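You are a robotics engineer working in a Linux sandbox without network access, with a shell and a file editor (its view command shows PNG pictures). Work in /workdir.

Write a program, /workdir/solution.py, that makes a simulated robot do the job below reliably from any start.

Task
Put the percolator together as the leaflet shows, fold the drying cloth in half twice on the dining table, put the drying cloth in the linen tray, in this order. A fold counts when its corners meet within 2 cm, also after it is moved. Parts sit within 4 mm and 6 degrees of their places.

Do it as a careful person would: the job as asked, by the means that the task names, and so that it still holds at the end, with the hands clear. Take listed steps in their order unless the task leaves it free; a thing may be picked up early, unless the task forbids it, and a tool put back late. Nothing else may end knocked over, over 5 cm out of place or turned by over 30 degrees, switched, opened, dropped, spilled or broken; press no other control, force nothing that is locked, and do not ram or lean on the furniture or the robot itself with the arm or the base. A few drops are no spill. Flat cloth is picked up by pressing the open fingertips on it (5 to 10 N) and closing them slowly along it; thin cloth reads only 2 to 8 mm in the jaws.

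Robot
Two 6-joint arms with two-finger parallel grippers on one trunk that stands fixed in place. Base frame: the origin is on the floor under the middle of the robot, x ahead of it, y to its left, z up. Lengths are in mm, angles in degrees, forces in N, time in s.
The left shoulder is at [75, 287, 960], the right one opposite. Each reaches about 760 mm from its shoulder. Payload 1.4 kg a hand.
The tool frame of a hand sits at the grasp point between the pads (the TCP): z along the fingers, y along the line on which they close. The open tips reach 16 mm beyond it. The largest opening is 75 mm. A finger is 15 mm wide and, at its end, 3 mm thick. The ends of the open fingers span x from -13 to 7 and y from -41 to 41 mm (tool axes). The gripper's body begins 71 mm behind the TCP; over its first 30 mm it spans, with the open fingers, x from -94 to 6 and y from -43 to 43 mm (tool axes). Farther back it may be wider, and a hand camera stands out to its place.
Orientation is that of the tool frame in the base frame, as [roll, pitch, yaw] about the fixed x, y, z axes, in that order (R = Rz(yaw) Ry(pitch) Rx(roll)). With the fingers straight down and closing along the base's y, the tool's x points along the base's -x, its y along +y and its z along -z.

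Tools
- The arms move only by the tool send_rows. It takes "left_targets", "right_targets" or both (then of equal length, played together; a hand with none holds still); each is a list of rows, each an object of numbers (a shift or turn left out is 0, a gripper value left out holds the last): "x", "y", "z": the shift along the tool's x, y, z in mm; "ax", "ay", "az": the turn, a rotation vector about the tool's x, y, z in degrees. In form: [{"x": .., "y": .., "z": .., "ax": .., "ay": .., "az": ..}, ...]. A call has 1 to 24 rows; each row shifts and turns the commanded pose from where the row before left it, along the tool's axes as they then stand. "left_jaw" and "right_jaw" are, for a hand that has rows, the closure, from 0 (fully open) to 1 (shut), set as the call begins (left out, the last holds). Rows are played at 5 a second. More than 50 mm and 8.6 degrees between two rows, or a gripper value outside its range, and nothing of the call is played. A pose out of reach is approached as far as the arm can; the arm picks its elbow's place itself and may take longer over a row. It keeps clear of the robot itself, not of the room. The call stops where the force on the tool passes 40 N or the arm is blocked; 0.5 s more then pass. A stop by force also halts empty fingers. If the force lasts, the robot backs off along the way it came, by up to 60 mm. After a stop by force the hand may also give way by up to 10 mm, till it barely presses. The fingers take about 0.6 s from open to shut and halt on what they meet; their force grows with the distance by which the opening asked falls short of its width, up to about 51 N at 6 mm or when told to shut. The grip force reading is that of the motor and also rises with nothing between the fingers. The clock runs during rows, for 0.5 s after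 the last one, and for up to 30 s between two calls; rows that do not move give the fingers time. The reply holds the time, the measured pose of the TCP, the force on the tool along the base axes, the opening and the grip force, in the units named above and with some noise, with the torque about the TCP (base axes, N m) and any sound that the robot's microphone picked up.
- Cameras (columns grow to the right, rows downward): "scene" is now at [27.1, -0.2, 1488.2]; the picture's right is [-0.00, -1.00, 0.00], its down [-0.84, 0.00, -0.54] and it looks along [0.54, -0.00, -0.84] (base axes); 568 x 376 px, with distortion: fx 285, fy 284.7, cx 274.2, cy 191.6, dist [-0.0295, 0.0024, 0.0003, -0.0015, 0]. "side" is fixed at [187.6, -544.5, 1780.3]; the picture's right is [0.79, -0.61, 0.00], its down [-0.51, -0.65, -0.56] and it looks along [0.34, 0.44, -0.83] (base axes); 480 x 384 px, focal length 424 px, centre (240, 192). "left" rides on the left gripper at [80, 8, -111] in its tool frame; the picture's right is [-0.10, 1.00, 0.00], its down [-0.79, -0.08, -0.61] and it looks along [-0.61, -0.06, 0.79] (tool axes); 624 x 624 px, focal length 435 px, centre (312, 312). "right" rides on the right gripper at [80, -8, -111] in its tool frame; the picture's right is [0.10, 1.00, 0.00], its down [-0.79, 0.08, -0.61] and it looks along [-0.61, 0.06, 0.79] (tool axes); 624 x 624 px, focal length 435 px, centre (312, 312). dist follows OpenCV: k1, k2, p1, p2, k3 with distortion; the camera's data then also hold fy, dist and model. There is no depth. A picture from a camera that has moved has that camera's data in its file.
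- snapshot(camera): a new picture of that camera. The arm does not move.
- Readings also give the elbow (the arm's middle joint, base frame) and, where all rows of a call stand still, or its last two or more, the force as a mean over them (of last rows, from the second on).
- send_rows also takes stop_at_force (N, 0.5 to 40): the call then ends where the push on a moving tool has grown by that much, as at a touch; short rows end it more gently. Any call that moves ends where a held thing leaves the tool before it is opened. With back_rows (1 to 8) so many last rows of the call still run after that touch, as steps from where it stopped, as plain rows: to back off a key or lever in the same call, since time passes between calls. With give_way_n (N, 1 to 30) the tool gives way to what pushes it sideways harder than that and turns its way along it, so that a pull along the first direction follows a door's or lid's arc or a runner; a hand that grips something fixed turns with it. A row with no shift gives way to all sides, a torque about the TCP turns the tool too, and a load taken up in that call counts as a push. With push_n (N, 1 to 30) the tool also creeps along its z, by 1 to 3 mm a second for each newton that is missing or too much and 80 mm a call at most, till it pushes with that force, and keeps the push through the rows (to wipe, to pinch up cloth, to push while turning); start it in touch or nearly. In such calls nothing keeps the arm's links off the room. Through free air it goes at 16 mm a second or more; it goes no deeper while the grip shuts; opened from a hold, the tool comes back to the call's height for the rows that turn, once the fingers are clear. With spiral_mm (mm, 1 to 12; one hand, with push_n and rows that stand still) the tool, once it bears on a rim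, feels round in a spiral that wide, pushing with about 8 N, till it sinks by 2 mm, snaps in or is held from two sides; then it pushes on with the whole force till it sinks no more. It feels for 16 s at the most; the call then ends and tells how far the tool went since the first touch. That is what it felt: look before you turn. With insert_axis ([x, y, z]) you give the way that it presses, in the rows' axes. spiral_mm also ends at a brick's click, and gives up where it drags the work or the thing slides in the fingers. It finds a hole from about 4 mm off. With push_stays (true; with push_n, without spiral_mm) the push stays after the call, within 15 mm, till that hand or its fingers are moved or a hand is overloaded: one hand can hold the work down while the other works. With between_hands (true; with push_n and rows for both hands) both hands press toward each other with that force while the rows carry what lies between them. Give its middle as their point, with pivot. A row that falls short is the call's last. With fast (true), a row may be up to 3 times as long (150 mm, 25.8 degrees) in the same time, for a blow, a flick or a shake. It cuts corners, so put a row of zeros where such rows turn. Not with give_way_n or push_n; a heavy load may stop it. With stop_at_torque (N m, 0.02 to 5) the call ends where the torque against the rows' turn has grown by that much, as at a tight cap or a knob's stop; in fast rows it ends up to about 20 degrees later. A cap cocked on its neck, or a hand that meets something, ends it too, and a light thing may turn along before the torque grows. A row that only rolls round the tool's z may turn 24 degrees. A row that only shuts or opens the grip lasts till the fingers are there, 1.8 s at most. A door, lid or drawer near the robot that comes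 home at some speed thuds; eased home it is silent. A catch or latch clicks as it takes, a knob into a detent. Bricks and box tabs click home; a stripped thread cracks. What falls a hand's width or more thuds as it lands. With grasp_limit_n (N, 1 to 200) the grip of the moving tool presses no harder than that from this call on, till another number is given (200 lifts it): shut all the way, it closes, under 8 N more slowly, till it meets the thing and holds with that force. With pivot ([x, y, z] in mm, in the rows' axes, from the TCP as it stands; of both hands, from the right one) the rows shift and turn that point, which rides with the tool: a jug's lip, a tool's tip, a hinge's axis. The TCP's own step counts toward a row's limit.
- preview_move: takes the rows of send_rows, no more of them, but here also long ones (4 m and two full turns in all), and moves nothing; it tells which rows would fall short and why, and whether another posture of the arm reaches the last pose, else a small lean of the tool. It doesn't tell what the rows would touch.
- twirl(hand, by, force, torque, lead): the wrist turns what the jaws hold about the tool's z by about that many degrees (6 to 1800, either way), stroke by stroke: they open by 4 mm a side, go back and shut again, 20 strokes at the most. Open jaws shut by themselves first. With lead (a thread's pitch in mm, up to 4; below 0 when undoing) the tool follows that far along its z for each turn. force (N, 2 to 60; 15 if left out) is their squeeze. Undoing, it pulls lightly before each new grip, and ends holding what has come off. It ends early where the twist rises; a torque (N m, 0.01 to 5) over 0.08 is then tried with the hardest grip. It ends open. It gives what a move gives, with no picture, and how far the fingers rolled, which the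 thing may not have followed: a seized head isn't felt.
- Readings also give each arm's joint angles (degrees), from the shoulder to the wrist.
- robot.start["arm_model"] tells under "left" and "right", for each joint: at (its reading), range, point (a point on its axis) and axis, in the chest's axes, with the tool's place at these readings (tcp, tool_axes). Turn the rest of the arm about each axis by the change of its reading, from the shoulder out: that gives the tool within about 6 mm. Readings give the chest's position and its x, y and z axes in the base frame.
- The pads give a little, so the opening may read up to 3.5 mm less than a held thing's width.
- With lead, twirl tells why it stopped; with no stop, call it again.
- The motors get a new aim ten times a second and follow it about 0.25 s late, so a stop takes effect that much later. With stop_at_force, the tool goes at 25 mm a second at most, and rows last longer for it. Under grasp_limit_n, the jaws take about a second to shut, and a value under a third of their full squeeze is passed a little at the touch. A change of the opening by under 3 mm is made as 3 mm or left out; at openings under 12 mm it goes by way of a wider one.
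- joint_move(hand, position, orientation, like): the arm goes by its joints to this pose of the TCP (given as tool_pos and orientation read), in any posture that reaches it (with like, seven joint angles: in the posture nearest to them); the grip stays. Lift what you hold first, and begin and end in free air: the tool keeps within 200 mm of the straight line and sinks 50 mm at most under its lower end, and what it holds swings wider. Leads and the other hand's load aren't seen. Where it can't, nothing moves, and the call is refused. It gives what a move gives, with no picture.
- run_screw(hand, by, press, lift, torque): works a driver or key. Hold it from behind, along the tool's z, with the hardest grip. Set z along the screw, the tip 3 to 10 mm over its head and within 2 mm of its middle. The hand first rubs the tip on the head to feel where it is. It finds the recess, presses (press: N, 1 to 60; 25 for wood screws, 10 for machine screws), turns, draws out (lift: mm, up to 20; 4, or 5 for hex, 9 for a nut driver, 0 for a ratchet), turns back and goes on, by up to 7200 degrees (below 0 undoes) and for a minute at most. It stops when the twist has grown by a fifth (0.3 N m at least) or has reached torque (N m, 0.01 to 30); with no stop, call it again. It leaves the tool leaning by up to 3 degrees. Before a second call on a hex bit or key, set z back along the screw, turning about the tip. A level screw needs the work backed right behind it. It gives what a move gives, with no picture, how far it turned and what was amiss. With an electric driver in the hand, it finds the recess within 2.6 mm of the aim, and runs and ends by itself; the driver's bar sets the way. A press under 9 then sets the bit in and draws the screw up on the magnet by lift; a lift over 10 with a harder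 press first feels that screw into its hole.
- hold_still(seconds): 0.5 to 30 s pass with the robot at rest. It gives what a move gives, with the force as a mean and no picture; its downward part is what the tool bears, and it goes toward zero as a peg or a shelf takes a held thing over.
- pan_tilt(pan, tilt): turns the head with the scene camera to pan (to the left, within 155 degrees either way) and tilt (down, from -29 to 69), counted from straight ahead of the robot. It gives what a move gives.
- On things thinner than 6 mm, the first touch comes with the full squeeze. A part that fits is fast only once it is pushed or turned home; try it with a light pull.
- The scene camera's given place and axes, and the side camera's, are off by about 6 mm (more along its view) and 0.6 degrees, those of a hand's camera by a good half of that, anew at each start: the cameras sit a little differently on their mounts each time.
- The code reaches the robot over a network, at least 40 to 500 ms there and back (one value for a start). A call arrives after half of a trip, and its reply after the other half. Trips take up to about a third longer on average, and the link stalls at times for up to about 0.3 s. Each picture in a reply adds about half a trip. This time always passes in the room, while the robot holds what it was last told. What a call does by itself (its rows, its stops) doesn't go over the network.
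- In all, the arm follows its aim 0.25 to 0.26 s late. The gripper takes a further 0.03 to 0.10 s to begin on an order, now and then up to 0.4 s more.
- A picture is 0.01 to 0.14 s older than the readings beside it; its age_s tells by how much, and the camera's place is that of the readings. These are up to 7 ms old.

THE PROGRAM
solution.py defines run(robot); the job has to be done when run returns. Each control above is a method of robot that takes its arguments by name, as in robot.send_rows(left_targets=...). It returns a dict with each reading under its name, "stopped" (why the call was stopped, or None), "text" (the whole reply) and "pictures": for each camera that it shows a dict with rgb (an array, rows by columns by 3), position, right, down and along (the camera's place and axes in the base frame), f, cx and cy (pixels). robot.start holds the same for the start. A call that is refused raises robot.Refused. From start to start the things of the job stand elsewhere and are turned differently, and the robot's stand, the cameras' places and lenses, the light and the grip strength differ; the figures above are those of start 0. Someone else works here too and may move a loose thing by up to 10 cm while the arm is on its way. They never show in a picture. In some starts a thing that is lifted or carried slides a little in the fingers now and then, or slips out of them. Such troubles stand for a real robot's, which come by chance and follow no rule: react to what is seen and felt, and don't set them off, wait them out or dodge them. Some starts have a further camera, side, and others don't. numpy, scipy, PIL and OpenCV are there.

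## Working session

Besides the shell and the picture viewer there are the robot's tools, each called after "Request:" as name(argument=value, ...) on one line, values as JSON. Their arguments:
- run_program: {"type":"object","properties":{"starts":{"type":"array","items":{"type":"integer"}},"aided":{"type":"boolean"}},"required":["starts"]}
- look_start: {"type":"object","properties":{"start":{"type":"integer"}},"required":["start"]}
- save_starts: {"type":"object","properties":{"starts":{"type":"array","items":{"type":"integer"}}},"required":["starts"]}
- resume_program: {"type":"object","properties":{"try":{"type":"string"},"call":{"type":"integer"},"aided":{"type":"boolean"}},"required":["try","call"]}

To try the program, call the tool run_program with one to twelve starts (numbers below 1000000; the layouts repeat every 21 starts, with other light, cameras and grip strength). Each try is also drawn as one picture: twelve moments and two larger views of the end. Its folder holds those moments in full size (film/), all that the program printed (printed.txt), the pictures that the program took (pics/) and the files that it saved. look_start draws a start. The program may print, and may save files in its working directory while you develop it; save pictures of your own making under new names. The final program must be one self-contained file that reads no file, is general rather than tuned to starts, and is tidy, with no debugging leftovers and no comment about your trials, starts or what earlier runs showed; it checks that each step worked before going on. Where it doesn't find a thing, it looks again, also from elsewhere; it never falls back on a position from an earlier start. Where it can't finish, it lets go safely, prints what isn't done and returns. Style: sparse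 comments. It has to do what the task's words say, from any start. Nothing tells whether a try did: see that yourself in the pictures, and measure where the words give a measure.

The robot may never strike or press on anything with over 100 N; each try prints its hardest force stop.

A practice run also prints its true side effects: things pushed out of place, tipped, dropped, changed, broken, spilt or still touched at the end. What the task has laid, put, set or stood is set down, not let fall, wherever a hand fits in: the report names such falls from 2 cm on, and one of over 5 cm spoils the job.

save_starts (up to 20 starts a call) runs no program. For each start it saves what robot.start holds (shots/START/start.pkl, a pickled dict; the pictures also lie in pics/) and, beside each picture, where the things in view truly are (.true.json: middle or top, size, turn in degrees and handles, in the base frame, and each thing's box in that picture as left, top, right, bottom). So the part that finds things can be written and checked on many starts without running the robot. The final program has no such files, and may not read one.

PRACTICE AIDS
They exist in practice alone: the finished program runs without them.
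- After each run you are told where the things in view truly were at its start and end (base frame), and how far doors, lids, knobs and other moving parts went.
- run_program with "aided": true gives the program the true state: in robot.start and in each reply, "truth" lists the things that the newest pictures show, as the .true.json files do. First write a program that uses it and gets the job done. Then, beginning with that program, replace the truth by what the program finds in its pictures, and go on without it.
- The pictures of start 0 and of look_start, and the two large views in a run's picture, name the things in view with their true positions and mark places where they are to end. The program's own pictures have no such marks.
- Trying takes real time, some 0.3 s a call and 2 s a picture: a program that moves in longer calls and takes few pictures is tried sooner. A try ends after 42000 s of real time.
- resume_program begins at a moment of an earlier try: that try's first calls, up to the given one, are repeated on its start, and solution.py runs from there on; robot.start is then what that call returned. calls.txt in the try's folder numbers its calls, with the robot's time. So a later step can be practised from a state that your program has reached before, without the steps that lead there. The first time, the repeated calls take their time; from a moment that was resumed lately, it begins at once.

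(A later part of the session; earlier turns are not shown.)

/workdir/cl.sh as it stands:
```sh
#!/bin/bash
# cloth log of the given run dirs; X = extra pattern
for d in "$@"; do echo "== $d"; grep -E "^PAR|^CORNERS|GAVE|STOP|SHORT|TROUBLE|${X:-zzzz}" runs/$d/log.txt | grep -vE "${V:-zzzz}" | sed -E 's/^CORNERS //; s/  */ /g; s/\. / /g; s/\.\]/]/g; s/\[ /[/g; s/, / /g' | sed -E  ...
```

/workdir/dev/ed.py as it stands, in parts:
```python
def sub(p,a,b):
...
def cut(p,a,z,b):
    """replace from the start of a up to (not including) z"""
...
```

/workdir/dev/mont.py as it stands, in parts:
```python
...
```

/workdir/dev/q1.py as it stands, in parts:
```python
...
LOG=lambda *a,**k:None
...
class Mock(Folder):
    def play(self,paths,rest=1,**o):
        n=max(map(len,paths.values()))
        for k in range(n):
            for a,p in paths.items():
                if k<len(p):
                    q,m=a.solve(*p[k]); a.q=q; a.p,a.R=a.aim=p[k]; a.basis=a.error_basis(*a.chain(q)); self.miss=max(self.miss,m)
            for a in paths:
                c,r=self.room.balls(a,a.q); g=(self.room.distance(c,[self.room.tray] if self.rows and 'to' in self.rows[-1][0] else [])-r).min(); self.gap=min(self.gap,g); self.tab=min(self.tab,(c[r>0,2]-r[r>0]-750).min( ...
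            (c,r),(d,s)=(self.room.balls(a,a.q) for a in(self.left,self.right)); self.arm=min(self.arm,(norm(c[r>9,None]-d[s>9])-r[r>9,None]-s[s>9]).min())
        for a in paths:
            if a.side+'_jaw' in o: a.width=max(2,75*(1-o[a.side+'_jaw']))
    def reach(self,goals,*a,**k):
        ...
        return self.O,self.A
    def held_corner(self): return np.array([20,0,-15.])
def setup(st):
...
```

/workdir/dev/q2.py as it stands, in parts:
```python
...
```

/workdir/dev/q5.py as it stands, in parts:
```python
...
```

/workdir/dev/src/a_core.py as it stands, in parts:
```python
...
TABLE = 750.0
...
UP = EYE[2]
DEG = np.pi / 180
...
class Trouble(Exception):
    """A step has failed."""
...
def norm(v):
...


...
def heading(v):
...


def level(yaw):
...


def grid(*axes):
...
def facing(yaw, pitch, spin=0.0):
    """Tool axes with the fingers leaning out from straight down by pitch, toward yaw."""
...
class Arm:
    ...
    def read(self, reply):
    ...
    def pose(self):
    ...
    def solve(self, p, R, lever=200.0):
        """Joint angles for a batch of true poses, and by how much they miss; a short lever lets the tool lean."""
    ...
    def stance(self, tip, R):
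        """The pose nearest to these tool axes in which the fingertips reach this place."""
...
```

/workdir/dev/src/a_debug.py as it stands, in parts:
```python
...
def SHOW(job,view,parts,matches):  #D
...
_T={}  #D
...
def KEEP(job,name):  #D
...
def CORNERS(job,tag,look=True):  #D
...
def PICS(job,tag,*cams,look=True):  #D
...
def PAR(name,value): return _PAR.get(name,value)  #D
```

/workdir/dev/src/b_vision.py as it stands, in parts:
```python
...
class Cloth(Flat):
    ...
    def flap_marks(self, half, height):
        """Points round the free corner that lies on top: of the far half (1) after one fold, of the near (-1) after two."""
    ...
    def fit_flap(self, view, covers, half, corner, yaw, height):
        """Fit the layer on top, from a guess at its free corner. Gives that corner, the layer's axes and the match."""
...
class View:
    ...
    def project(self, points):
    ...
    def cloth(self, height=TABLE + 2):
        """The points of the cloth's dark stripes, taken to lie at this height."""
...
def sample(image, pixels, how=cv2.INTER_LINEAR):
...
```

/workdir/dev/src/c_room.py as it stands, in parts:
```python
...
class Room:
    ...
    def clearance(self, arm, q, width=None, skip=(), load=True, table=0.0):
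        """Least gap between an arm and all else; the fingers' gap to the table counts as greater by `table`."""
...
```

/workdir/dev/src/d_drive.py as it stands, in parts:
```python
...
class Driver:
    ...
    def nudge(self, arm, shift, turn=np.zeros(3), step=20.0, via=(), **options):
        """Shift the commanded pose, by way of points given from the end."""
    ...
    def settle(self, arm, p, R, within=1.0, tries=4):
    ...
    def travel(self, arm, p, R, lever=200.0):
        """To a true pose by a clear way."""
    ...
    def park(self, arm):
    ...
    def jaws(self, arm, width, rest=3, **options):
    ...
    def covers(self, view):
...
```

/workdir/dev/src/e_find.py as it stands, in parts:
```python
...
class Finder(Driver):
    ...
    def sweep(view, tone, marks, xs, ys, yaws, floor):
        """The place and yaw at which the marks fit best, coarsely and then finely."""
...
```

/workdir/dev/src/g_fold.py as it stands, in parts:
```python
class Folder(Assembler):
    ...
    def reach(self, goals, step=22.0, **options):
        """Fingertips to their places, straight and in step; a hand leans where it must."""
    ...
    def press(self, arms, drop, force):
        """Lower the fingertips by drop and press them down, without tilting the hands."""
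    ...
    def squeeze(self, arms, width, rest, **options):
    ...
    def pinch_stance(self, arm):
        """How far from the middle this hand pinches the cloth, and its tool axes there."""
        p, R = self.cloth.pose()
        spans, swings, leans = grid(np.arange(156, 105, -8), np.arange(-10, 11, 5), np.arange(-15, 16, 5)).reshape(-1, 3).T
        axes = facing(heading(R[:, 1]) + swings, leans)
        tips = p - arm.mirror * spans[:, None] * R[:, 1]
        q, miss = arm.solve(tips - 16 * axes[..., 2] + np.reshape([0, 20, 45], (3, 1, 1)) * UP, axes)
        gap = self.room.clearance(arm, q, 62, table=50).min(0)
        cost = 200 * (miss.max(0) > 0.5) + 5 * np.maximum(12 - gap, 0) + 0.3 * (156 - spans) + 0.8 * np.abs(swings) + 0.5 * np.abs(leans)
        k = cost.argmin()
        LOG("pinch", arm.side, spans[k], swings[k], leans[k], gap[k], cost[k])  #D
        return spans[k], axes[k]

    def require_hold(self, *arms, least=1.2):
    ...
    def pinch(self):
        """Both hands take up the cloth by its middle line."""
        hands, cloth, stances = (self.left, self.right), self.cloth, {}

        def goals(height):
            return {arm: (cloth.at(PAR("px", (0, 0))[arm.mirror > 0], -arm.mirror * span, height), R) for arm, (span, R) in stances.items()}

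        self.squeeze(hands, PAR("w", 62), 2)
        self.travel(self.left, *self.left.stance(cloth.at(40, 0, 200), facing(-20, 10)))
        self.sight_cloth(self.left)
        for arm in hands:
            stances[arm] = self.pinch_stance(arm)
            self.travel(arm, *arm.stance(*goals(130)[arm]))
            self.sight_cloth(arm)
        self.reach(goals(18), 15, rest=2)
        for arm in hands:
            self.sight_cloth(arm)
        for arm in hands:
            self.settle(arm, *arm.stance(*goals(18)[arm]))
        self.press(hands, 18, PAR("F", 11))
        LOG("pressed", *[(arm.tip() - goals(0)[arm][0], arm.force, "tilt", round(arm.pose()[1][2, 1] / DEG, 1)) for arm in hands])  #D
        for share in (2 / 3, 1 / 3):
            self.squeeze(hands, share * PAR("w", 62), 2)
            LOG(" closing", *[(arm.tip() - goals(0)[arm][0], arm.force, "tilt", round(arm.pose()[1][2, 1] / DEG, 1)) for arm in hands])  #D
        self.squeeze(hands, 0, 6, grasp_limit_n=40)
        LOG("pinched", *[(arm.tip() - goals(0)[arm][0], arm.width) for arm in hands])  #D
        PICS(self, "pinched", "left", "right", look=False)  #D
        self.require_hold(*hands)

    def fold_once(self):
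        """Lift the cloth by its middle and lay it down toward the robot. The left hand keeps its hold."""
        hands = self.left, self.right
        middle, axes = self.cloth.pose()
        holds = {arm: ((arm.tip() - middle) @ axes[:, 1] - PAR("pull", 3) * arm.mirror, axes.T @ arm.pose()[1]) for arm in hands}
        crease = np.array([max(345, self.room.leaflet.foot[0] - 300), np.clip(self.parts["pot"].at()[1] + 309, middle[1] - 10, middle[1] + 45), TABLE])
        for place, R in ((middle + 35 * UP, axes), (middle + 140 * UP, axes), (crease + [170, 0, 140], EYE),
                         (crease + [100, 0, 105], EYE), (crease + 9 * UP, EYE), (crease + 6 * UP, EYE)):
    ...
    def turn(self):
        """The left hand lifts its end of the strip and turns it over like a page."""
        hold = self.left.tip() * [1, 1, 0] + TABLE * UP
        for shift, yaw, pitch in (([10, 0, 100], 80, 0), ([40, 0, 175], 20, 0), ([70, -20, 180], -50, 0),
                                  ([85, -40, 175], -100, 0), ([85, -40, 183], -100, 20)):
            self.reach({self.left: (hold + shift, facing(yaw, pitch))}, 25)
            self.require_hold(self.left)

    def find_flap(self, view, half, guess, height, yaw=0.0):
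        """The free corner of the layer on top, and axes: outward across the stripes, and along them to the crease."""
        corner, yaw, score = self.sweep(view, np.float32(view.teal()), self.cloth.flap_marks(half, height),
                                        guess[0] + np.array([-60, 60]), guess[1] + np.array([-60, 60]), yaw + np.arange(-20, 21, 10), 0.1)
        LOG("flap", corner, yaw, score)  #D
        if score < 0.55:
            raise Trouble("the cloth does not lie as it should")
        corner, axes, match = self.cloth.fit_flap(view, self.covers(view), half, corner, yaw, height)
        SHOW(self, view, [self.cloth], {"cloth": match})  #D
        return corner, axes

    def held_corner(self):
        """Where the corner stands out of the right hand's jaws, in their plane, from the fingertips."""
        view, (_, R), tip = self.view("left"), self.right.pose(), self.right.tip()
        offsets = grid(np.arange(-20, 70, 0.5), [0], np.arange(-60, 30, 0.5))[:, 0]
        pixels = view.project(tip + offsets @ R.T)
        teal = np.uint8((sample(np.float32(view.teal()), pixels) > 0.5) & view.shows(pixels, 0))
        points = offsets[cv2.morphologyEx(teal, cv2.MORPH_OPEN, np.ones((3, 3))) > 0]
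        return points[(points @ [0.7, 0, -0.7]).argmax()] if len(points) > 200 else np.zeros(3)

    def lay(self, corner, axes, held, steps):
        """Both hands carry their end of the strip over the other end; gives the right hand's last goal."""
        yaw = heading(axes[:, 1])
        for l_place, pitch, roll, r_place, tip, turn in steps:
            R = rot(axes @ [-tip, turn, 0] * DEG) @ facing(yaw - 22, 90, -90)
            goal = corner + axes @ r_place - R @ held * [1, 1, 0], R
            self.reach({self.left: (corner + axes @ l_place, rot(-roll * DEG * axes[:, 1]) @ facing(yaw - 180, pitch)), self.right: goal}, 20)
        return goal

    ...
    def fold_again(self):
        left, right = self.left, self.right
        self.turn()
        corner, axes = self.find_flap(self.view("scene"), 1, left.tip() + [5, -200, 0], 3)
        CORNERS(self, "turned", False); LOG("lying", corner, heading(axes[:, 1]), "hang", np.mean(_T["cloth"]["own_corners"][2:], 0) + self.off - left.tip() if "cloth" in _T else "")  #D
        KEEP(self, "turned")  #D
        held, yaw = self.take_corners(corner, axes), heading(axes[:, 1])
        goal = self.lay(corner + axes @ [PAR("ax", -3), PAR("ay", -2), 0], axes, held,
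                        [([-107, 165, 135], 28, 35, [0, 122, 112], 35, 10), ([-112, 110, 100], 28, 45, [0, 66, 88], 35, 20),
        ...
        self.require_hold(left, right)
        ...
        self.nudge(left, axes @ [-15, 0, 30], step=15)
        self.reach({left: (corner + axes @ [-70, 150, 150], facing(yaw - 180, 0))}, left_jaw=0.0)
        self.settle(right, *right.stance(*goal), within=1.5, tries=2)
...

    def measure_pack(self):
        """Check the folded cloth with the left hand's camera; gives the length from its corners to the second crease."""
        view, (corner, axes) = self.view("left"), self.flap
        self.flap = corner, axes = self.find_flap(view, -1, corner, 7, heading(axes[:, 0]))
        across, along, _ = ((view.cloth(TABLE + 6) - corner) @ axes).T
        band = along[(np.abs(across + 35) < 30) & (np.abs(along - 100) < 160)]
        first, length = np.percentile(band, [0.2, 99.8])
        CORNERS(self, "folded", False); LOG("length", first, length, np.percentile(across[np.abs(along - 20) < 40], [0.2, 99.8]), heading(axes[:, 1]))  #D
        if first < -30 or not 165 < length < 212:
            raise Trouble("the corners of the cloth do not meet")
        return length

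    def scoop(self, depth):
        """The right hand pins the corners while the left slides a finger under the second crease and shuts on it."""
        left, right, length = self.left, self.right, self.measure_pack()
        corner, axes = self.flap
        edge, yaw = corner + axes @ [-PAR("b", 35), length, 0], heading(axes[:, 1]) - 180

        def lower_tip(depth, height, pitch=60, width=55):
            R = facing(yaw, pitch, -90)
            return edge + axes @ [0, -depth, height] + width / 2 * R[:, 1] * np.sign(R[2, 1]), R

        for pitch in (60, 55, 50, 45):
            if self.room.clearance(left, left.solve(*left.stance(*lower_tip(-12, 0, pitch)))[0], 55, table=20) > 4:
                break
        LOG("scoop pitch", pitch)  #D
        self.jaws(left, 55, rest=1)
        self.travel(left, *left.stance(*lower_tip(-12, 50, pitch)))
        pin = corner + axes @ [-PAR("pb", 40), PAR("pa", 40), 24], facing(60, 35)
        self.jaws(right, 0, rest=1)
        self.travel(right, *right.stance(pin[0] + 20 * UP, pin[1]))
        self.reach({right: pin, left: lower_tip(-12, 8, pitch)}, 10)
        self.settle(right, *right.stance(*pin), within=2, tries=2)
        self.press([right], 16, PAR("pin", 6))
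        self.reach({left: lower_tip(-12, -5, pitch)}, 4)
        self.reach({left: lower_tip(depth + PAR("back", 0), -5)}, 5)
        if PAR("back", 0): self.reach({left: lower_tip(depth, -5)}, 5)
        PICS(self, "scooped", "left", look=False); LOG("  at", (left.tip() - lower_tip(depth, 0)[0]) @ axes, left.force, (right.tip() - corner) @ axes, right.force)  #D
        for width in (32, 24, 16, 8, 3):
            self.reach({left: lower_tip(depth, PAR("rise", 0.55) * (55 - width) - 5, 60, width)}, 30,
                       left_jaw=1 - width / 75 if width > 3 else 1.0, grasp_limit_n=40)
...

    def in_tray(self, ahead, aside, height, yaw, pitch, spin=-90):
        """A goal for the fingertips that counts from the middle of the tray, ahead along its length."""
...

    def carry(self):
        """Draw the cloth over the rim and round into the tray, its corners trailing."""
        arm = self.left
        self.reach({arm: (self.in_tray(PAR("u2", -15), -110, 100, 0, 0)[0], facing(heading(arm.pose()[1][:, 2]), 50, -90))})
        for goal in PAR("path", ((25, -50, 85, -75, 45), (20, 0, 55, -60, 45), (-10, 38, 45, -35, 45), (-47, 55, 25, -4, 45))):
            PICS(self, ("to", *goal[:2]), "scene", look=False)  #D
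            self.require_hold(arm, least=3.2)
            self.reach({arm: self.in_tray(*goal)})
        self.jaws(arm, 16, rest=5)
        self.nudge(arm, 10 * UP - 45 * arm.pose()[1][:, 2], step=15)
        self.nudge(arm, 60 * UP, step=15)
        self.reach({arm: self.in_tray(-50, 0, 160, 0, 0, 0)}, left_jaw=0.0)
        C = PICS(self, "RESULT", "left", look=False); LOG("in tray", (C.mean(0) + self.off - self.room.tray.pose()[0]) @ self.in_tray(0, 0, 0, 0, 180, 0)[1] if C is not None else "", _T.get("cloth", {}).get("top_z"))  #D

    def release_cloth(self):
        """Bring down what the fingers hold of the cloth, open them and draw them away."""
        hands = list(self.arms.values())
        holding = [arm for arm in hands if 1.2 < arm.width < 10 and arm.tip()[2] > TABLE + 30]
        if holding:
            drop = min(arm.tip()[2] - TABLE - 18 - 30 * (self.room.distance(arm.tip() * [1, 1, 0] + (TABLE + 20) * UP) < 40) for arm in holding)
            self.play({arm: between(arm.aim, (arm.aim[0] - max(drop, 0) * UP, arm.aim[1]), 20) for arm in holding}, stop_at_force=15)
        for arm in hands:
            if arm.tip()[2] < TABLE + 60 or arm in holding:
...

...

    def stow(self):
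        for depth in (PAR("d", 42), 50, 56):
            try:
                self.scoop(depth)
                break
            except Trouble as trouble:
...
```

```bash
cd /workdir && X="^  at|^pinch |scoop pitch|^length|in tray|^held" W=190 ./cl.sh 099_start73 099_start69 099_start82; cat dev/q10.py
```

```text
== 099_start73
PAR 10 {'back': 10}
pinch left 156.0 0.0 0.0 50.0 0.0
pinch right 156.0 0.0 -10.0 16.14 5.0
50 pinched spread 472 O [537 -92 1] rel [[-237 -8 0] [-1 401 0] [-240 394 0]] 43 [-239 -7 0]
60 strip spread 407 O [469 -59 3] rel [[-1 -7 -2] [-5 400 0] [-7 395 -2]] 43 [-2 -5 -2]
66 turned spread 149 O [436 56 3] rel [[-3 -6 -2] [-3 119 80] [0 114 80]] 43 [3 -5 0]
75 held spread 193 O [436 58 3] rel [[-3 -7 -2] [9 131 119] [9 133 130]] 43 [0 2 11]
held [26 0 -17] 2.7 [22.6 12.07 -14.05] [24.04 1.71 -18.01]
84 left off spread 25 O [436 58 3] rel [[-3 -8 -2] [-5 -1 15] [-4 -3 22]] 43 [1 -2 7]
89 folded spread 9 O [434 56 3] rel [[-3 -8 -2] [-2 -2 1] [-1 -7 2]] 43 [1 -5 1]
length -2.61 190.59 [-126.5 -3.88] 84.06
scoop pitch 60
100 scooped spread 10 O [434 56 3] rel [[-3 -9 -2] [-3 -2 1] [-1 -7 4]] 43 [2 -5 3]
 at [4.81 2.18 0.33] [0.8 0.2 1.4] [-40.38 38.92 6.7 ] [-0.7 -1.4 8.2]
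107 gripped spread 10 O [434 56 3] rel [[-3 -9 -2] [-3 -2 1] [-1 -7 4]] 43 [2 -5 3]
TROUBLE the fingers do not hold the cloth
117 folded spread 21 O [446 108 3] rel [[-4 -8 -2] [-2 -2 1] [8 8 3]] 43 [10 10 2]
length -14.95 149.48 [-143.06 -3.25] 83.26
TROUBLE the corners of the cloth do not meet
120 folded spread 21 O [446 108 3] rel [[-4 -8 -2] [-2 -2 1] [8 8 3]] 43 [10 10 2]
length -14.1 178.51 [-128.04 -3.28] 83.49
scoop pitch 55
131 scooped spread 21 O [446 107 3] rel [[-4 -7 -2] [-3 -1 1] [7 9 5]] 43 [10 10 4]
 at [2.61 2.3 0.01] [0.1 0.5 0.5] [-39.89 39.83 5.67] [-0.5 -1.6 6.4]
STOP stopped in row 2 (left hand): the held thing left the tool; the commanded pose is now the measured one
138 gripped spread 20 O [448 109 3] rel [[-4 -7 -2] [-3 -2 1] [8 8 2]] 43 [11 10 1]
143 lifted spread 16 O [459 131 2] rel [[-4 -8 -1] [-3 -2 1] [3 6 3]] 43 [6 8 2]
145 to 25 -50 spread 18 O [560 325 5] rel [[-1 -8 -4] [-1 -2 0] [0 6 8]] 43 [1 8 8]
147 to 20 0 spread 37 O [588 351 29] rel [[-13 7 -28] [0 -4 1] [2 1 5]] 43 [2 5 4]
149 to -10 38 spread 12 O [617 421 9] rel [[-2 -8 -1] [2 -4 3] [1 2 4]] 43 [-1 6 1]
151 to -47 55 spread 11 O [615 474 10] rel [[0 -8 -2] [2 -4 2] [1 2 3]] 43 [-1 6 1]
157 RESULT spread 16 O [534 595 13] rel [[4 -4 -5] [6 -3 2] [-4 3 7]] 43 [-10 6 5]
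in tray [11.43 89.46 14 ] 822.0
== 099_start69
PAR 6 {}
pinch left 156.0 0.0 0.0 39.93 0.0
pinch right 156.0 0.0 -10.0 12.38 5.0
45 pinched spread 472 O [583 -168 1] rel [[-236 1 0] [15 401 0] [-224 403 0]] 43 [-239 2 0]
55 strip spread 405 O [502 -119 3] rel [[-3 -8 -2] [3 397 0] [1 394 -2]] 43 [-2 -3 -2]
61 turned spread 151 O [467 -1 3] rel [[-3 -8 -2] [-1 121 76] [3 115 76]] 43 [4 -6 0]
70 held spread 199 O [467 1 3] rel [[-4 -9 -2] [8 134 114] [7 139 131]] 43 [-1 5 17]
held [26 0 -16.5] 2.4 [21.41 11.16 -9.76] [22.18 -5.81 -14.88]
79 left off spread 33 O [467 1 3] rel [[-4 -9 -2] [-6 2 15] [-5 5 28]] 43 [1 3 13]
84 folded spread 10 O [467 1 3] rel [[-4 -9 -2] [-3 1 1] [-3 -5 5]] 43 [0 -6 4]
length -2.3 186.99 [-126.15 -3.91] 84.52
scoop pitch 50
94 scooped spread 11 O [467 1 3] rel [[-4 -9 -2] [-4 1 2] [-3 -5 6]] 43 [1 -6 4]
 at [6.12 7.3 0.89] [1.1 2.9 2 ] [-41.16 38.45 5.6 ] [-1.8 -1.5 7.8]
101 gripped spread 10 O [467 1 3] rel [[-4 -9 -2] [-4 1 1] [-1 -3 4]] 43 [3 -4 3]
105 lifted spread 20 O [470 15 2] rel [[-6 -12 -1] [-3 2 2] [0 6 4]] 43 [3 4 2]
107 to 25 -50 spread 22 O [589 183 3] rel [[-2 -14 -2] [-3 1 3] [-4 6 7]] 43 [-1 5 4]
109 to 20 0 spread 19 O [644 226 2] rel [[0 -14 -1] [-3 1 3] [-2 4 5]] 43 [1 3 2]
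111 to -10 38 spread 18 O [660 262 34] rel [[1 -12 -6] [-3 1 2] [0 4 3]] 43 [3 3 1]
113 to -47 55 spread 15 O [666 339 10] rel [[6 -12 -2] [-2 -2 1] [-1 1 2]] 43 [1 3 1]
119 RESULT spread 17 O [658 420 10] rel [[11 -8 -2] [-1 -3 1] [-2 1 3]] 43 [-1 4 2]
in tray [98.7 44.14 10.5 ] 778.0
== 099_start82
PAR 19 {}
pinch left 156.0 -5.0 0.0 42.35 4.0
pinch right 156.0 0.0 0.0 12.44 0.0
44 pinched spread 470 O [574 -271 1] rel [[-236 -10 0] [-11 403 0] [-248 391 0]] 43 [-237 -12 0]
54 strip spread 409 O [517 -236 3] rel [[-7 -9 -2] [-6 400 0] [-5 392 -2]] 43 [1 -8 -2]
60 turned spread 162 O [487 -129 3] rel [[-8 -9 -2] [-14 133 75] [-9 122 75]] 43 [5 -11 0]
71 held spread 191 O [485 -122 3] rel [[-7 -12 -2] [10 133 121] [7 128 126]] 43 [-3 -5 5]
held [18.5 0 -11.5] 2.5 [21 4.57 -6.58] [21.38 3.08 -14.11]
80 left off spread 24 O [485 -124 3] rel [[-7 -12 -2] [0 -7 14] [-3 -12 20]] 43 [-3 -5 6]
85 folded spread 15 O [485 -124 3] rel [[-7 -12 -2] [1 -10 1] [2 -15 2]] 43 [1 -5 1]
length -5.2 185.34 [-146.5 -3.69] 87.39
scoop pitch 60
95 scooped spread 16 O [485 -124 3] rel [[-7 -12 -2] [1 -10 1] [2 -15 6]] 43 [1 -5 5]
 at [3.52 5.28 1.27] [-1.9 2.1 1.7] [-40.54 39.07 7.69] [-0.7 0.4 7.4]
102 gripped spread 14 O [485 -124 3] rel [[-7 -12 -2] [1 -10 2] [3 -12 6]] 43 [2 -2 4]
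106 lifted spread 15 O [488 -107 3] rel [[-8 -13 -2] [1 -9 1] [2 -6 3]] 43 [1 3 2]
108 to 25 -50 spread 15 O [543 80 2] rel [[-6 -14 -1] [2 -9 0] [1 -3 4]] 43 [-1 6 4]
110 to 20 0 spread 15 O [589 118 2] rel [[-5 -14 -1] [3 -8 -1] [3 -5 2]] 43 [0 3 3]
112 to -10 38 spread 17 O [611 159 34] rel [[-2 -13 -10] [5 -10 -1] [5 -7 2]] 43 [0 3 3]
114 to -47 55 spread 15 O [626 235 10] rel [[5 -14 -2] [9 -8 0] [7 -5 2]] 43 [-2 3 2]
120 RESULT spread 14 O [618 317 10] rel [[11 -9 -2] [11 -2 1] [9 1 2]] 43 [-2 3 1]
in tray [93.37 45.94 10.25] 784.0
from q1 import *
for st in (2,13,12,16):
    j,T=setup(st); L,Rr=j.left,j.right; c=j.cloth.at(0,0,0); O=np.array([max(345,j.room.leaflet.foot[0]-300)+95,c[1]-55,750]); E=O+[-35,187,0]; out=[]
    for w in(55,45):
      R=facing(-95,60,-90); L.q=L.solve(*L.stance(E+[0,-48,0]+w/2*R[:,1]*np.sign(R[2,1]),R))[0]; cl,rl=j.room.balls(L,L.q,w)
      for D,b,P in ((145,40,(60,35,0)),(100,40,(60,35,0)),(100,40,(70,45,-90)),(85,40,(70,45,-90)),(85,60,(70,45,-90)),(85,60,(70,55,-90))):
        q,m=Rr.solve(*Rr.stance(O+[-b,187-D,7],facing(*P))); cr,rr=j.room.balls(Rr,q,0); G=norm(cl[:,None]-cr)-rl[:,None]-rr
        out.append(f'{G.min():.0f}/{G[rl>9][:,rr>9].min():.0f}/{(j.room.distance(cr)-rr).min():.0f}/{(cr[rr>0,2]-rr[rr>0]-750).min():.0f}')
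    print(st,*out)
```

```bash
cd /workdir/dev && python3 q5.py 4 400 099_start73:scooped:left 099_start69:scooped:left 099_start82:scooped:left 099_start66:scooped:left 099_start73:gripped:left 099_start69:gripped:left 099_start82:gripped:left 099_start66:gripped:left 099_start73:RESULT:left 099_start69:RESULT:left 099_start82:RESULT:left 099_start66:RESULT:left
```

```text
(no output)
```

View /workdir/pics/m.png

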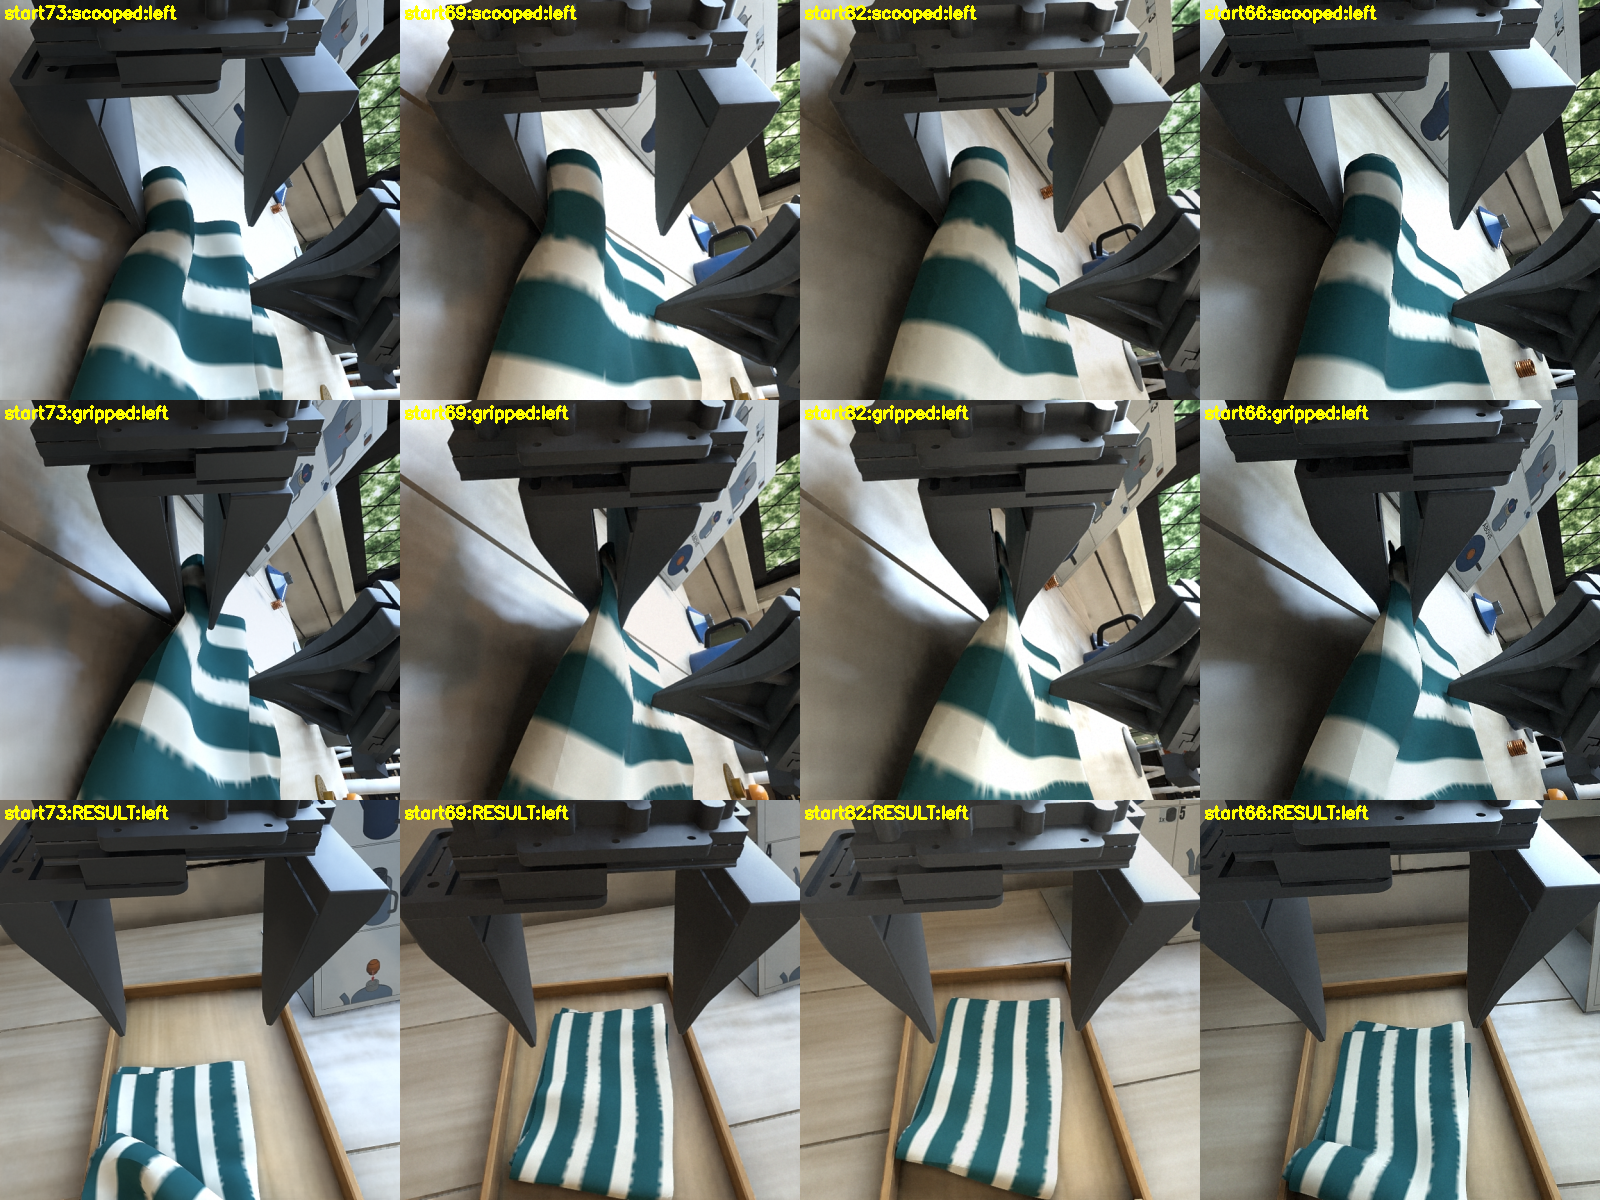

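```bash
cd /workdir/dev && cp src/g_fold.py g_fold_099.bak && cat ed.py && cat > e100.py <<'EOF'
from ed import *
F='g_fold.py'
# 1: pinch
sub(F,'0.8 * np.abs(swings) + 0.5 * np.abs(leans)','3.2 * np.abs(swings) + 0.5 * np.abs(leans)')
sub(F,'''        for share in (2 / 3, 1 / 3):
            self.squeeze(hands, share * PAR("w", 62), 2)
''','''        for widths in PAR("stages", ((55, 41), (41, 21), (21, 10))):
            self.play({arm: [] for arm in hands}, 2, left_jaw=1 - widths[0] / 75, right_jaw=1 - widths[1] / 75)
''')
sub(F,'''        self.require_hold(*hands)

    def fold_once''','''        self.require_hold(*hands)
        self.lean = np.arcsin(self.left.pose()[1][:, 2] @ cloth.pose()[1][:, 1]) / DEG
        across, along, _ = ((self.view("left").cloth() - self.left.tip()) @ cloth.pose()[1]).T
        width = np.ptp(np.percentile(np.r_[0, across[(np.abs(across) < 170) & (np.abs(along - 5) < 55)]], [0.05, 99.95]))
        LOG("ridge", width, self.lean)  #D
        if width < 214:
            raise Trouble("the cloth has risen in two ridges")

    def fold_once''')
sub(F,'PAR("px", (0, 0))','PAR("px", (0, 3))')
sub(F,'(hold + shift, facing(yaw, pitch))','(hold + shift, facing(yaw, pitch + self.lean))')
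sub(F,'@ facing(yaw - 180, pitch)), self.right: goal}','@ facing(yaw - 180, pitch + self.lean)), self.right: goal}')
# 2: flap
cut(F,'    def find_flap','    def held_corner','''    def find_flap(self, view, half, guess, height, yaw=0.0, within=60):
        """The free corner of the layer on top, and axes: outward across the stripes, and along them to the crease."""
        xs, ys = guess[:2, None] + [-within, within + 1]
        corner, yaw, score = self.sweep(view, np.float32(view.teal()), self.cloth.flap_marks(half, height), xs, ys, yaw + np.arange(-20, 21, 10), 0.1)
        LOG("flap", corner, yaw, score)  #D
        if score < 0.55:
            raise Trouble("the cloth does not lie as it should")
        corner, axes, match = self.cloth.fit_flap(view, self.covers(view), half, corner, yaw, height)
        SHOW(self, view, [self.cloth], {"cloth": match})  #D
        return corner, axes

''')
sub(F,'corner + axes @ [-70, 150, 150], facing(yaw - 180, 0))}, left_jaw','corner + axes @ [-40, 150, 150], facing(yaw - 180, 0))}, left_jaw')
cut(F,'    def measure_pack','    def in_tray','''    def measure_pack(self):
        """Check the folded cloth from above; gives the length from its corners to the second crease."""
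        arm, (corner, axes) = self.left, self.flap
        for _ in range(3):
            if norm(arm.tip() - corner - axes @ [-40, 150, 150]) > 15:
                self.travel(arm, *arm.stance(corner + axes @ [-40, 150, 150], facing(heading(axes[:, 1]) - 180, 0)))
            view = self.view("left")
            points = (view.cloth(TABLE + 6) - corner) @ axes
            points = points[norm(points - [-70, 95, 0]) < 260]
            if len(points) < 2000:
                raise Trouble("the folded cloth is not where it was")
            shift = axes @ [np.percentile(points[:, 0], 99.5), np.percentile(points[:, 1], 0.5) + 5, 0]
            corner = corner + shift
            LOG("pack shift", shift)  #D
            if norm(shift) < 35:
                break
        self.flap = corner, axes = self.find_flap(view, -1, corner, 7, heading(axes[:, 0]), 12)
        across, along, _ = ((view.cloth(TABLE + 6) - corner) @ axes).T
        band = along[(np.abs(across + 35) < 30) & (np.abs(along - 100) < 160)]
        first, length = np.percentile(band, [0.2, 99.8])
        CORNERS(self, "folded", False); LOG("length", first, length, np.percentile(across[np.abs(along - 20) < 40], [0.2, 99.8]), heading(axes[:, 1]))  #D
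        if first < -30 or not 165 < length < 212:
            raise Trouble("the corners of the cloth do not meet")
        return length

    def overlap(self):
        """How far the cloth reaches in between the left hand's fingers."""
        view, offsets = self.view("left"), grid([-35], np.arange(-26, 26, 0.5), np.arange(-75, 20, 0.5))[0]
        teal = sample(np.float32(view.teal()), view.project(self.left.tip() + offsets @ self.left.pose()[1].T)) > 0.5
        return np.max(-offsets[cv2.morphologyEx(np.uint8(teal), cv2.MORPH_OPEN, np.ones((5, 5))) > 0, 2], initial=0)

    def scoop(self):
        """The right hand pins the cloth while the left slides a finger under the second crease and shuts on it."""
        left, right, length = self.left, self.right, self.measure_pack()
        corner, axes = self.flap
        edge, yaw = corner + axes @ [-PAR("b", 35), length, 0], heading(axes[:, 1]) - 180

        def lower_tip(depth, height, pitch=60, width=55):
            R = facing(yaw, pitch, -90)
            return edge + axes @ [0, -depth, height] + width / 2 * R[:, 1] * np.sign(R[2, 1]), R

        for pitch in (60, 55, 50, 45):
            if self.room.clearance(left, left.solve(*left.stance(*lower_tip(-12, 0, pitch)))[0], 55, table=20) > 4:
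                break
        LOG("scoop pitch", pitch)  #D
        self.jaws(left, 55, rest=1)
        self.travel(left, *left.stance(*lower_tip(-12, 50, pitch)))
        pin = edge + axes @ [PAR("pb", -10), -PAR("pa", 88), 24], facing(70, 45, -90)
        self.jaws(right, 0, rest=1)
        self.travel(right, *right.stance(pin[0] + 20 * UP, pin[1]))
        self.reach({right: pin, left: lower_tip(-12, 8, pitch)}, 10)
        self.settle(right, *right.stance(*pin), within=2, tries=2)
        self.press([right], 16, PAR("pin", 6))
        for extra in (0, 6, -5, 10):
            depth, back = PAR("d", 40) + extra, PAR("back", 8)
            self.reach({left: lower_tip(-12, -5, pitch)}, 4)
            self.reach({left: lower_tip(depth + back, -5)}, 5)
            self.reach({left: lower_tip(depth, -5)}, 5)
            overlap = self.overlap()
            CORNERS(self, "scooped", False); LOG("  at", overlap, (left.tip() - lower_tip(depth, 0)[0]) @ axes, left.force, (right.tip() - corner) @ axes, right.force)  #D
            if overlap > PAR("least", 31):
                for width in (32, 24, 16, 8, 3):
                    self.reach({left: lower_tip(depth, PAR("rise", 0.55) * (55 - width) - 5, 60, width)}, 30,
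                               left_jaw=1 - width / 75 if width > 3 else 1.0, grasp_limit_n=40)
                self.jaws(left, 0, rest=4)
                PICS(self, "gripped", "left", look=False); LOG("  grip", left.width)  #D
                if 3.2 < left.width < 8.6:
                    break
            self.reach({left: lower_tip(depth - 15, 12)}, 10, left_jaw=1 - 55 / 75)
            self.reach({left: lower_tip(-12, 8, pitch)}, 10)
        self.nudge(right, axes @ [0, -20, 60], step=15)
        self.require_hold(left, least=3.2)
        self.park(right)
        self.reach({left: (left.tip() * [1, 1, 0] + (TABLE + 70) * UP, facing(yaw, 55, -90))})
        PICS(self, "lifted", "scene", look=False)  #D
        self.require_hold(left, least=3.2)

''')
cut(F,'    def carry','    def release_cloth','''    def carry(self):
        """Draw the cloth over the rim and round into the tray, its corners trailing."""
        arm = self.left
        self.reach({arm: (self.in_tray(PAR("u2", -15), -110, 100, 0, 0)[0], facing(heading(arm.pose()[1][:, 2]), 50, -90))})
        for goal in PAR("path", ((25, -50, 85, -75, 45), (20, 0, 55, -60, 45), (-5, 38, 45, -35, 45), (-40, 54, 25, 0, 45))):
            PICS(self, ("to", *goal[:2]), "scene", look=False)  #D
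            self.require_hold(arm, least=3.2)
            self.reach({arm: self.in_tray(*goal)})
        self.put_down()

    def put_down(self):
        """The upper finger pins the cloth to the tray's floor while the lower one swings out from under it."""
        arm = self.left
        for width, pitch, height in PAR("down", ((0, 30, 13), (12, 15, 11), (22, 4, 8), (34, 0, 8), (46, 0, 8), (58, 0, 8))):
            tip, R = self.in_tray(PAR("u", -52), PAR("v", 54), height, PAR("yaw", 4), pitch)
            self.reach({arm: (tip - width / 2 * level(heading(R[:, 1] * np.sign(R[0, 1]))), R)}, 10, left_jaw=1 - width / 75)
            PICS(self, ("down", width), "left", look=False); LOG("  down", (arm.tip() - self.room.tray.pose()[0]) @ self.in_tray(0, 0, 0, 0, 180, 0)[1], arm.force, arm.width)  #D
        self.nudge(arm, 70 * UP, step=12)
        self.reach({arm: self.in_tray(-50, 0, 160, 0, 0, 0)}, left_jaw=0.0)
        C = PICS(self, "RESULT", "left", look=False); LOG("in tray", (C.mean(0) + self.off - self.room.tray.pose()[0]) @ self.in_tray(0, 0, 0, 0, 180, 0)[1] if C is not None else "", _T.get("cloth", {}).get("top_z"))  #D

''')
s=open('src/'+F).read(); s=s[:s.index('    def stow')]+'''    def stow(self):
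        self.scoop()
        KEEP(self, "scooped")  #D
        self.carry()
'''; open('src/'+F,'w').write(s)
EOF
python3 e100.py && sed -i 's/    def held_corner(self): return np.array(\[20,0,-15.\])/&\n    def overlap(self): return 40/' q1.py && grep -n "view" q1.py; cat lib.py | head -30
```

```text
def sub(p,a,b):
    p='/workdir/dev/src/'+p if '/' not in p else p
    s=open(p).read(); assert s.count(a)==1,(p,a,s.count(a)); open(p,'w').write(s.replace(a,b))
def cut(p,a,z,b):
    """replace from the start of a up to (not including) z"""
    p='/workdir/dev/src/'+p if '/' not in p else p
    s=open(p).read(); assert s.count(a)==1,(p,a,s.count(a)); i=s.index(a); k=s.index(z,i+1) if z else len(s); open(p,'w').write(s[:i]+b+s[k:])
30:    def view(self,c): return types.SimpleNamespace(cloth=lambda h: self.O+np.array([[-35,196,0.]])@self.A.T)
31:    def find_flap(self,view,half,guess,*a):
import glob,pickle,json,sys,time
for _f in sorted(glob.glob('/workdir/dev/src/[a-y]_*.py')): exec(compile(open(_f).read(),_f,'exec'))
sys.path.insert(0,'/workdir/dev')
from mont import mont
np.set_printoptions(suppress=True,precision=2,linewidth=170)
NAMES={'coffee pot':'pot','pump stem':'stem','copper spring':'spring','coffee filter cup':'cup','spreader plate':'plate','coffee pot lid':'lid','amber knob':'knob'}
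def things(st):
    T={}
    for f in glob.glob(f'/workdir/shots/{st}/pics/*.true.json'):
        for t in json.load(open(f))['things']: T[NAMES.get(t['name'],t['name'])]=t
    return T
def start(st): return pickle.load(open(f'/workdir/shots/{st}/start.pkl','rb'))
def draw(view,bodies,covers,k=1):
    im=cv2.resize(view.rgb[...,::-1],None,fx=k,fy=k,interpolation=cv2.INTER_CUBIC)
    for b in bodies:
        o=Outline(view,b,covers if b.name!='fingers' else [])
        if len(o.points):
            for x in o.projected()[0]: cv2.circle(im,tuple(np.int32(((x+.5)*k-.5)*16)),10,(0,0,255),-1,shift=4)
    return im
def at(run,call,cls=None):
    """state just before a snapshot was processed, and its view"""
    d=glob.glob(f'/workdir/runs/{run}')[0]; st,cam,pic,T=_load(f'{d}/s{call:03d}.pkl'); cls=cls or globals().get('Job') or globals().get('Folder') or Assembler; j=cls.__new__(cls); vars(j).update(st)
    for f in j.fingers.values(): f.__init__(f.arm)
    S=sorted(glob.glob(d+'/s[0-9]*.pkl')); P=[p for p in sorted(glob.glob(d+'/pics/*.png')) if '/000_' not in p][-len(S):]
    pic['rgb']=cv2.imread(P[S.index(f'{d}/s{call:03d}.pkl')])[...,::-1]; j.T=T
    return j,View(pic,cam,j.belief,j.arms.get(cam))
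```

```bash
cd /workdir/dev && cat > e101.py <<'EOF'
from ed import *
F='g_fold.py'
sub(F,'''            tip, R = self.in_tray(PAR("u", -52), PAR("v", 54), height, PAR("yaw", 4), pitch)
            self.reach({arm: (tip - width / 2 * level(heading(R[:, 1] * np.sign(R[0, 1]))), R)}, 10, left_jaw=1 - width / 75)
''','''            self.reach({arm: self.in_tray(PAR("u", -52) - width / 2, PAR("v", 54), height, PAR("yaw", 4), pitch)}, 10, left_jaw=1 - width / 75)
''')
sub('/workdir/dev/q1.py',"cloth=lambda h: self.O+np.array([[-35,196,0.]])@self.A.T)","cloth=lambda h=0: self.left.tip()+np.array([[-115,0,0.],[115,0,0]]*99))")
sub('/workdir/dev/q1.py',"a.width=max(2,75","a.width=max(4,75")
EOF
python3 e101.py && time python3 q1.py 2>&1 | cut -c1-150 | grep -v "^ *pinch right" | head -120
```

```text
0 [490.  41. 750.] leaf [681.  30. 750.] tray [539. 421.  -0.] pot [ 544. -252.  750.]
      pinch left 156.0 0.0 0.0 49.32662446772713 0.0
     pinched miss 0 gap 9 table 44 arms 110 devL 0 devR 0
     strip miss 0 gap 10 table 67 arms 115 devL 6 devR 15
     ('to', 20, 0) miss 0 gap 189 table 117 arms 890 devL 12 devR 0
     ('down', 12) miss 0 gap -20 table 70 arms 889 devL 0 devR 0
     ('down', 22) miss 0 gap -23 table 84 arms 894 devL 0 devR 0
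     ('down', 34) miss 0 gap -22 table 90 arms 898 devL 0 devR 0
     ('down', 46) miss 0 gap -22 table 90 arms 897 devL 0 devR 0
     ('down', 58) miss 0 gap -22 table 90 arms 896 devL 0 devR 0
     RESULT miss 0 gap -10 table 102 arms 832 devL 2 devR 0
1 [443.  35. 750.] leaf [681.  30. 750.] tray [465. 404.   0.] pot [ 507. -254.  750.]
      pinch left 156.0 0.0 0.0 36.122867461072616 0.0
     strip miss 0 gap 14 table 71 arms 115 devL 6 devR 14
     scooped miss 0 gap 6 table 6 arms 59 devL 0 devR 0
     ('down', 12) miss 0 gap -20 table 70 arms 809 devL 0 devR 0
     ('down', 22) miss 0 gap -23 table 84 arms 829 devL 0 devR 0
     ('down', 34) miss 0 gap -22 table 90 arms 838 devL 0 devR 0
     ('down', 46) miss 0 gap -22 table 90 arms 834 devL 0 devR 0
     ('down', 58) miss 0 gap -22 table 90 arms 831 devL 0 devR 0
     RESULT miss 0 gap -10 table 102 arms 784 devL 0 devR 0
2 [372.  36. 750.] leaf [581.  30. 750.] tray [417. 411.  -0.] pot [ 456. -267.  750.]
      pinch left 156.0 0.0 0.0 46.098630785872125 0.0
     ('down', 12) miss 0 gap -20 table 70 arms 851 devL 0 devR 0
     ('down', 22) miss 0 gap -23 table 84 arms 852 devL 0 devR 0
     ('down', 34) miss 0 gap -22 table 90 arms 854 devL 0 devR 0
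     ('down', 46) miss 0 gap -22 table 90 arms 853 devL 0 devR 0
     ('down', 58) miss 0 gap -22 table 90 arms 853 devL 0 devR 0
     RESULT miss 0 gap -10 table 102 arms 790 devL 0 devR 0
3 [422.  86. 750.] leaf [631.  80. 750.] tray [541. 474.   0.] pot [ 438. -211.  750.]
      pinch left 156.0 0.0 0.0 50.00000000000193 0.0
     pinched miss 0 gap -2 table 41 arms 85 devL 0 devR 0
     strip miss 0 gap 7 table 63 arms 88 devL 0 devR 14
     ('to', 25, -50) miss 0 gap 66 table 88 arms 753 devL 15 devR 0
     ('to', 20, 0) miss 0 gap 149 table 115 arms 921 devL 14 devR 0
     ('down', 12) miss 0 gap -20 table 73 arms 919 devL 0 devR 0
     ('down', 22) miss 0 gap -23 table 84 arms 932 devL 0 devR 0
     ('down', 34) miss 0 gap -22 table 90 arms 938 devL 0 devR 0
     ('down', 46) miss 0 gap -22 table 90 arms 936 devL 0 devR 0
     ('down', 58) miss 0 gap -22 table 90 arms 934 devL 0 devR 0
     RESULT miss 0 gap -10 table 102 arms 867 devL 5 devR 0
4 [455.  40. 750.] leaf [631.  30. 750.] tray [436. 393.  -0.] pot [ 443. -278.  750.]
      pinch left 156.0 0.0 0.0 28.842636383029774 0.0
     pinched miss 0 gap 5 table 47 arms 111 devL 0 devR 0
     strip miss 0 gap 11 table 70 arms 116 devL 1 devR 8
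     scooped miss 0 gap 7 table 10 arms 59 devL 0 devR 0
     ('down', 12) miss 0 gap -20 table 70 arms 848 devL 0 devR 0
     ('down', 22) miss 0 gap -23 table 84 arms 848 devL 0 devR 0
     ('down', 34) miss 0 gap -22 table 90 arms 849 devL 0 devR 0
     ('down', 46) miss 0 gap -22 table 90 arms 849 devL 0 devR 0
     ('down', 58) miss 0 gap -22 table 90 arms 849 devL 0 devR 0
     RESULT miss 0 gap -10 table 101 arms 781 devL 0 devR 0
5 [407.  88. 750.] leaf [631.  80. 750.] tray [425. 466.   0.] pot [ 438. -215.  750.]
      pinch left 156.0 0.0 0.0 44.54034347999517 0.0
     strip miss 0 gap 14 table 72 arms 100 devL 0 devR 13
     ('down', 12) miss 0 gap -20 table 70 arms 875 devL 0 devR 0
     ('down', 22) miss 0 gap -23 table 84 arms 885 devL 0 devR 0
     ('down', 34) miss 0 gap -22 table 90 arms 891 devL 0 devR 0
     ('down', 46) miss 0 gap -22 table 90 arms 889 devL 0 devR 0
     ('down', 58) miss 0 gap -22 table 90 arms 886 devL 0 devR 0
     RESULT miss 0 gap -10 table 102 arms 835 devL 0 devR 0
6 [472.  36. 750.] leaf [681.  30. 750.] tray [556. 380.  -0.] pot [ 487. -236.  750.]
      pinch left 156.0 0.0 0.0 37.50671787471563 0.0
     pinched miss 0 gap -13 table 30 arms 77 devL 0 devR 0
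     strip miss 0 gap -1 table 54 arms 78 devL 6 devR 20
     scooped miss 0 gap 4 table 5 arms 58 devL 0 devR 0
     ('to', 20, 0) miss 0 gap 152 table 115 arms 864 devL 10 devR 0
     ('down', 12) miss 0 gap -20 table 73 arms 855 devL 0 devR 0
     ('down', 22) miss 0 gap -23 table 84 arms 861 devL 0 devR 0
     ('down', 34) miss 0 gap -22 table 90 arms 866 devL 0 devR 0
     ('down', 46) miss 0 gap -22 table 90 arms 865 devL 0 devR 0
     ('down', 58) miss 0 gap -22 table 90 arms 863 devL 0 devR 0
     RESULT miss 0 gap -10 table 102 arms 803 devL 4 devR 0
7 [422.  36. 750.] leaf [631.  30. 750.] tray [513. 429.   0.] pot [ 507. -241.  750.]
      pinch left 156.0 0.0 0.0 47.10229767731396 0.0
     strip miss 0 gap 20 table 73 arms 111 devL 0 devR 11
     scooped miss 0 gap 8 table 8 arms 59 devL 0 devR 0
     ('to', 25, -50) miss 0 gap 65 table 88 arms 730 devL 9 devR 0
     ('down', 12) miss 0 gap -20 table 73 arms 860 devL 0 devR 0
     ('down', 22) miss 0 gap -23 table 84 arms 875 devL 0 devR 0
     ('down', 34) miss 0 gap -22 table 90 arms 882 devL 0 devR 0
     ('down', 46) miss 0 gap -22 table 90 arms 879 devL 0 devR 0
     ('down', 58) miss 0 gap -22 table 90 arms 876 devL 0 devR 0
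     RESULT miss 0 gap -10 table 101 arms 832 devL 0 devR 0
8 [449. -24. 750.] leaf [681. -20. 750.] tray [471. 368.   0.] pot [ 490. -292.  750.]
      pinch left 156.0 0.0 0.0 50.00000000000159 0.0
     pinched miss 0 gap -4 table 37 arms 83 devL 0 devR 0
     strip miss 0 gap 7 table 58 arms 86 devL 7 devR 14
     scooped miss 0 gap 7 table 9 arms 59 devL 0 devR 0
     ('down', 12) miss 0 gap -20 table 73 arms 799 devL 0 devR 0
     ('down', 22) miss 0 gap -23 table 84 arms 808 devL 0 devR 0
     ('down', 34) miss 0 gap -22 table 90 arms 814 devL 0 devR 0
     ('down', 46) miss 0 gap -22 table 90 arms 812 devL 0 devR 0
     ('down', 58) miss 0 gap -22 table 90 arms 810 devL 0 devR 0
     RESULT miss 0 gap -10 table 102 arms 769 devL 0 devR 0
9 [448.  40. 750.] leaf [631.  30. 750.] tray [528. 390.   0.] pot [ 454. -232.  750.]
      pinch left 156.0 0.0 0.0 24.052478113794223 0.0
     pinched miss 0 gap -12 table 34 arms 70 devL 0 devR 0
     strip miss 0 gap 2 table 57 arms 72 devL 1 devR 13
     scooped miss 0 gap -2 table 8 arms 59 devL 0 devR 0
     gripped miss 0 gap 5 table 26 arms 146 devL 0 devR 0
     ('to', 25, -50) miss 0 gap 58 table 88 arms 735 devL 8 devR 0
     ('down', 12) miss 0 gap -20 table 70 arms 822 devL 0 devR 0
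     ('down', 22) miss 0 gap -23 table 84 arms 842 devL 0 devR 0
     ('down', 34) miss 0 gap -22 table 90 arms 850 devL 0 devR 0
     ('down', 46) miss 0 gap -22 table 90 arms 847 devL 0 devR 0
     ('down', 58) miss 0 gap -22 table 90 arms 844 devL 0 devR 0
     RESULT miss 0 gap -10 table 102 arms 798 devL 0 devR 0
10 [426. 116. 750.] leaf [631. 130. 750.] tray [520. 511.  -0.] pot [ 439. -165.  750.]
      pinch left 156.0 0.0 0.0 50.00000384418706 0.0
     pinched miss 0 gap -6 table 29 arms 68 devL 0 devR 0
     strip miss 0 gap 5 table 53 arms 65 devL 0 devR 22
     scooped miss 0 gap 11 table 3 arms 59 devL 0 devR 0
     ('to', 25, -50) miss 0 gap 66 table 89 arms 792 devL 20 devR 0
     ('to', 20, 0) miss 0 gap 160 table 118 arms 932 devL 17 devR 0
     ('to', -5, 38) miss 0 gap 171 table 86 arms 977 devL 12 devR 0
     ('down', 12) miss 0 gap -20 table 73 arms 955 devL 0 devR 0
     ('down', 22) miss 0 gap -23 table 84 arms 964 devL 0 devR 0
     ('down', 34) miss 0 gap -22 table 90 arms 969 devL 0 devR 0
     ('down', 46) miss 0 gap -22 table 90 arms 967 devL 0 devR 0
real	1m34.264s
user	1m32.044s
sys	0m0.459s
```

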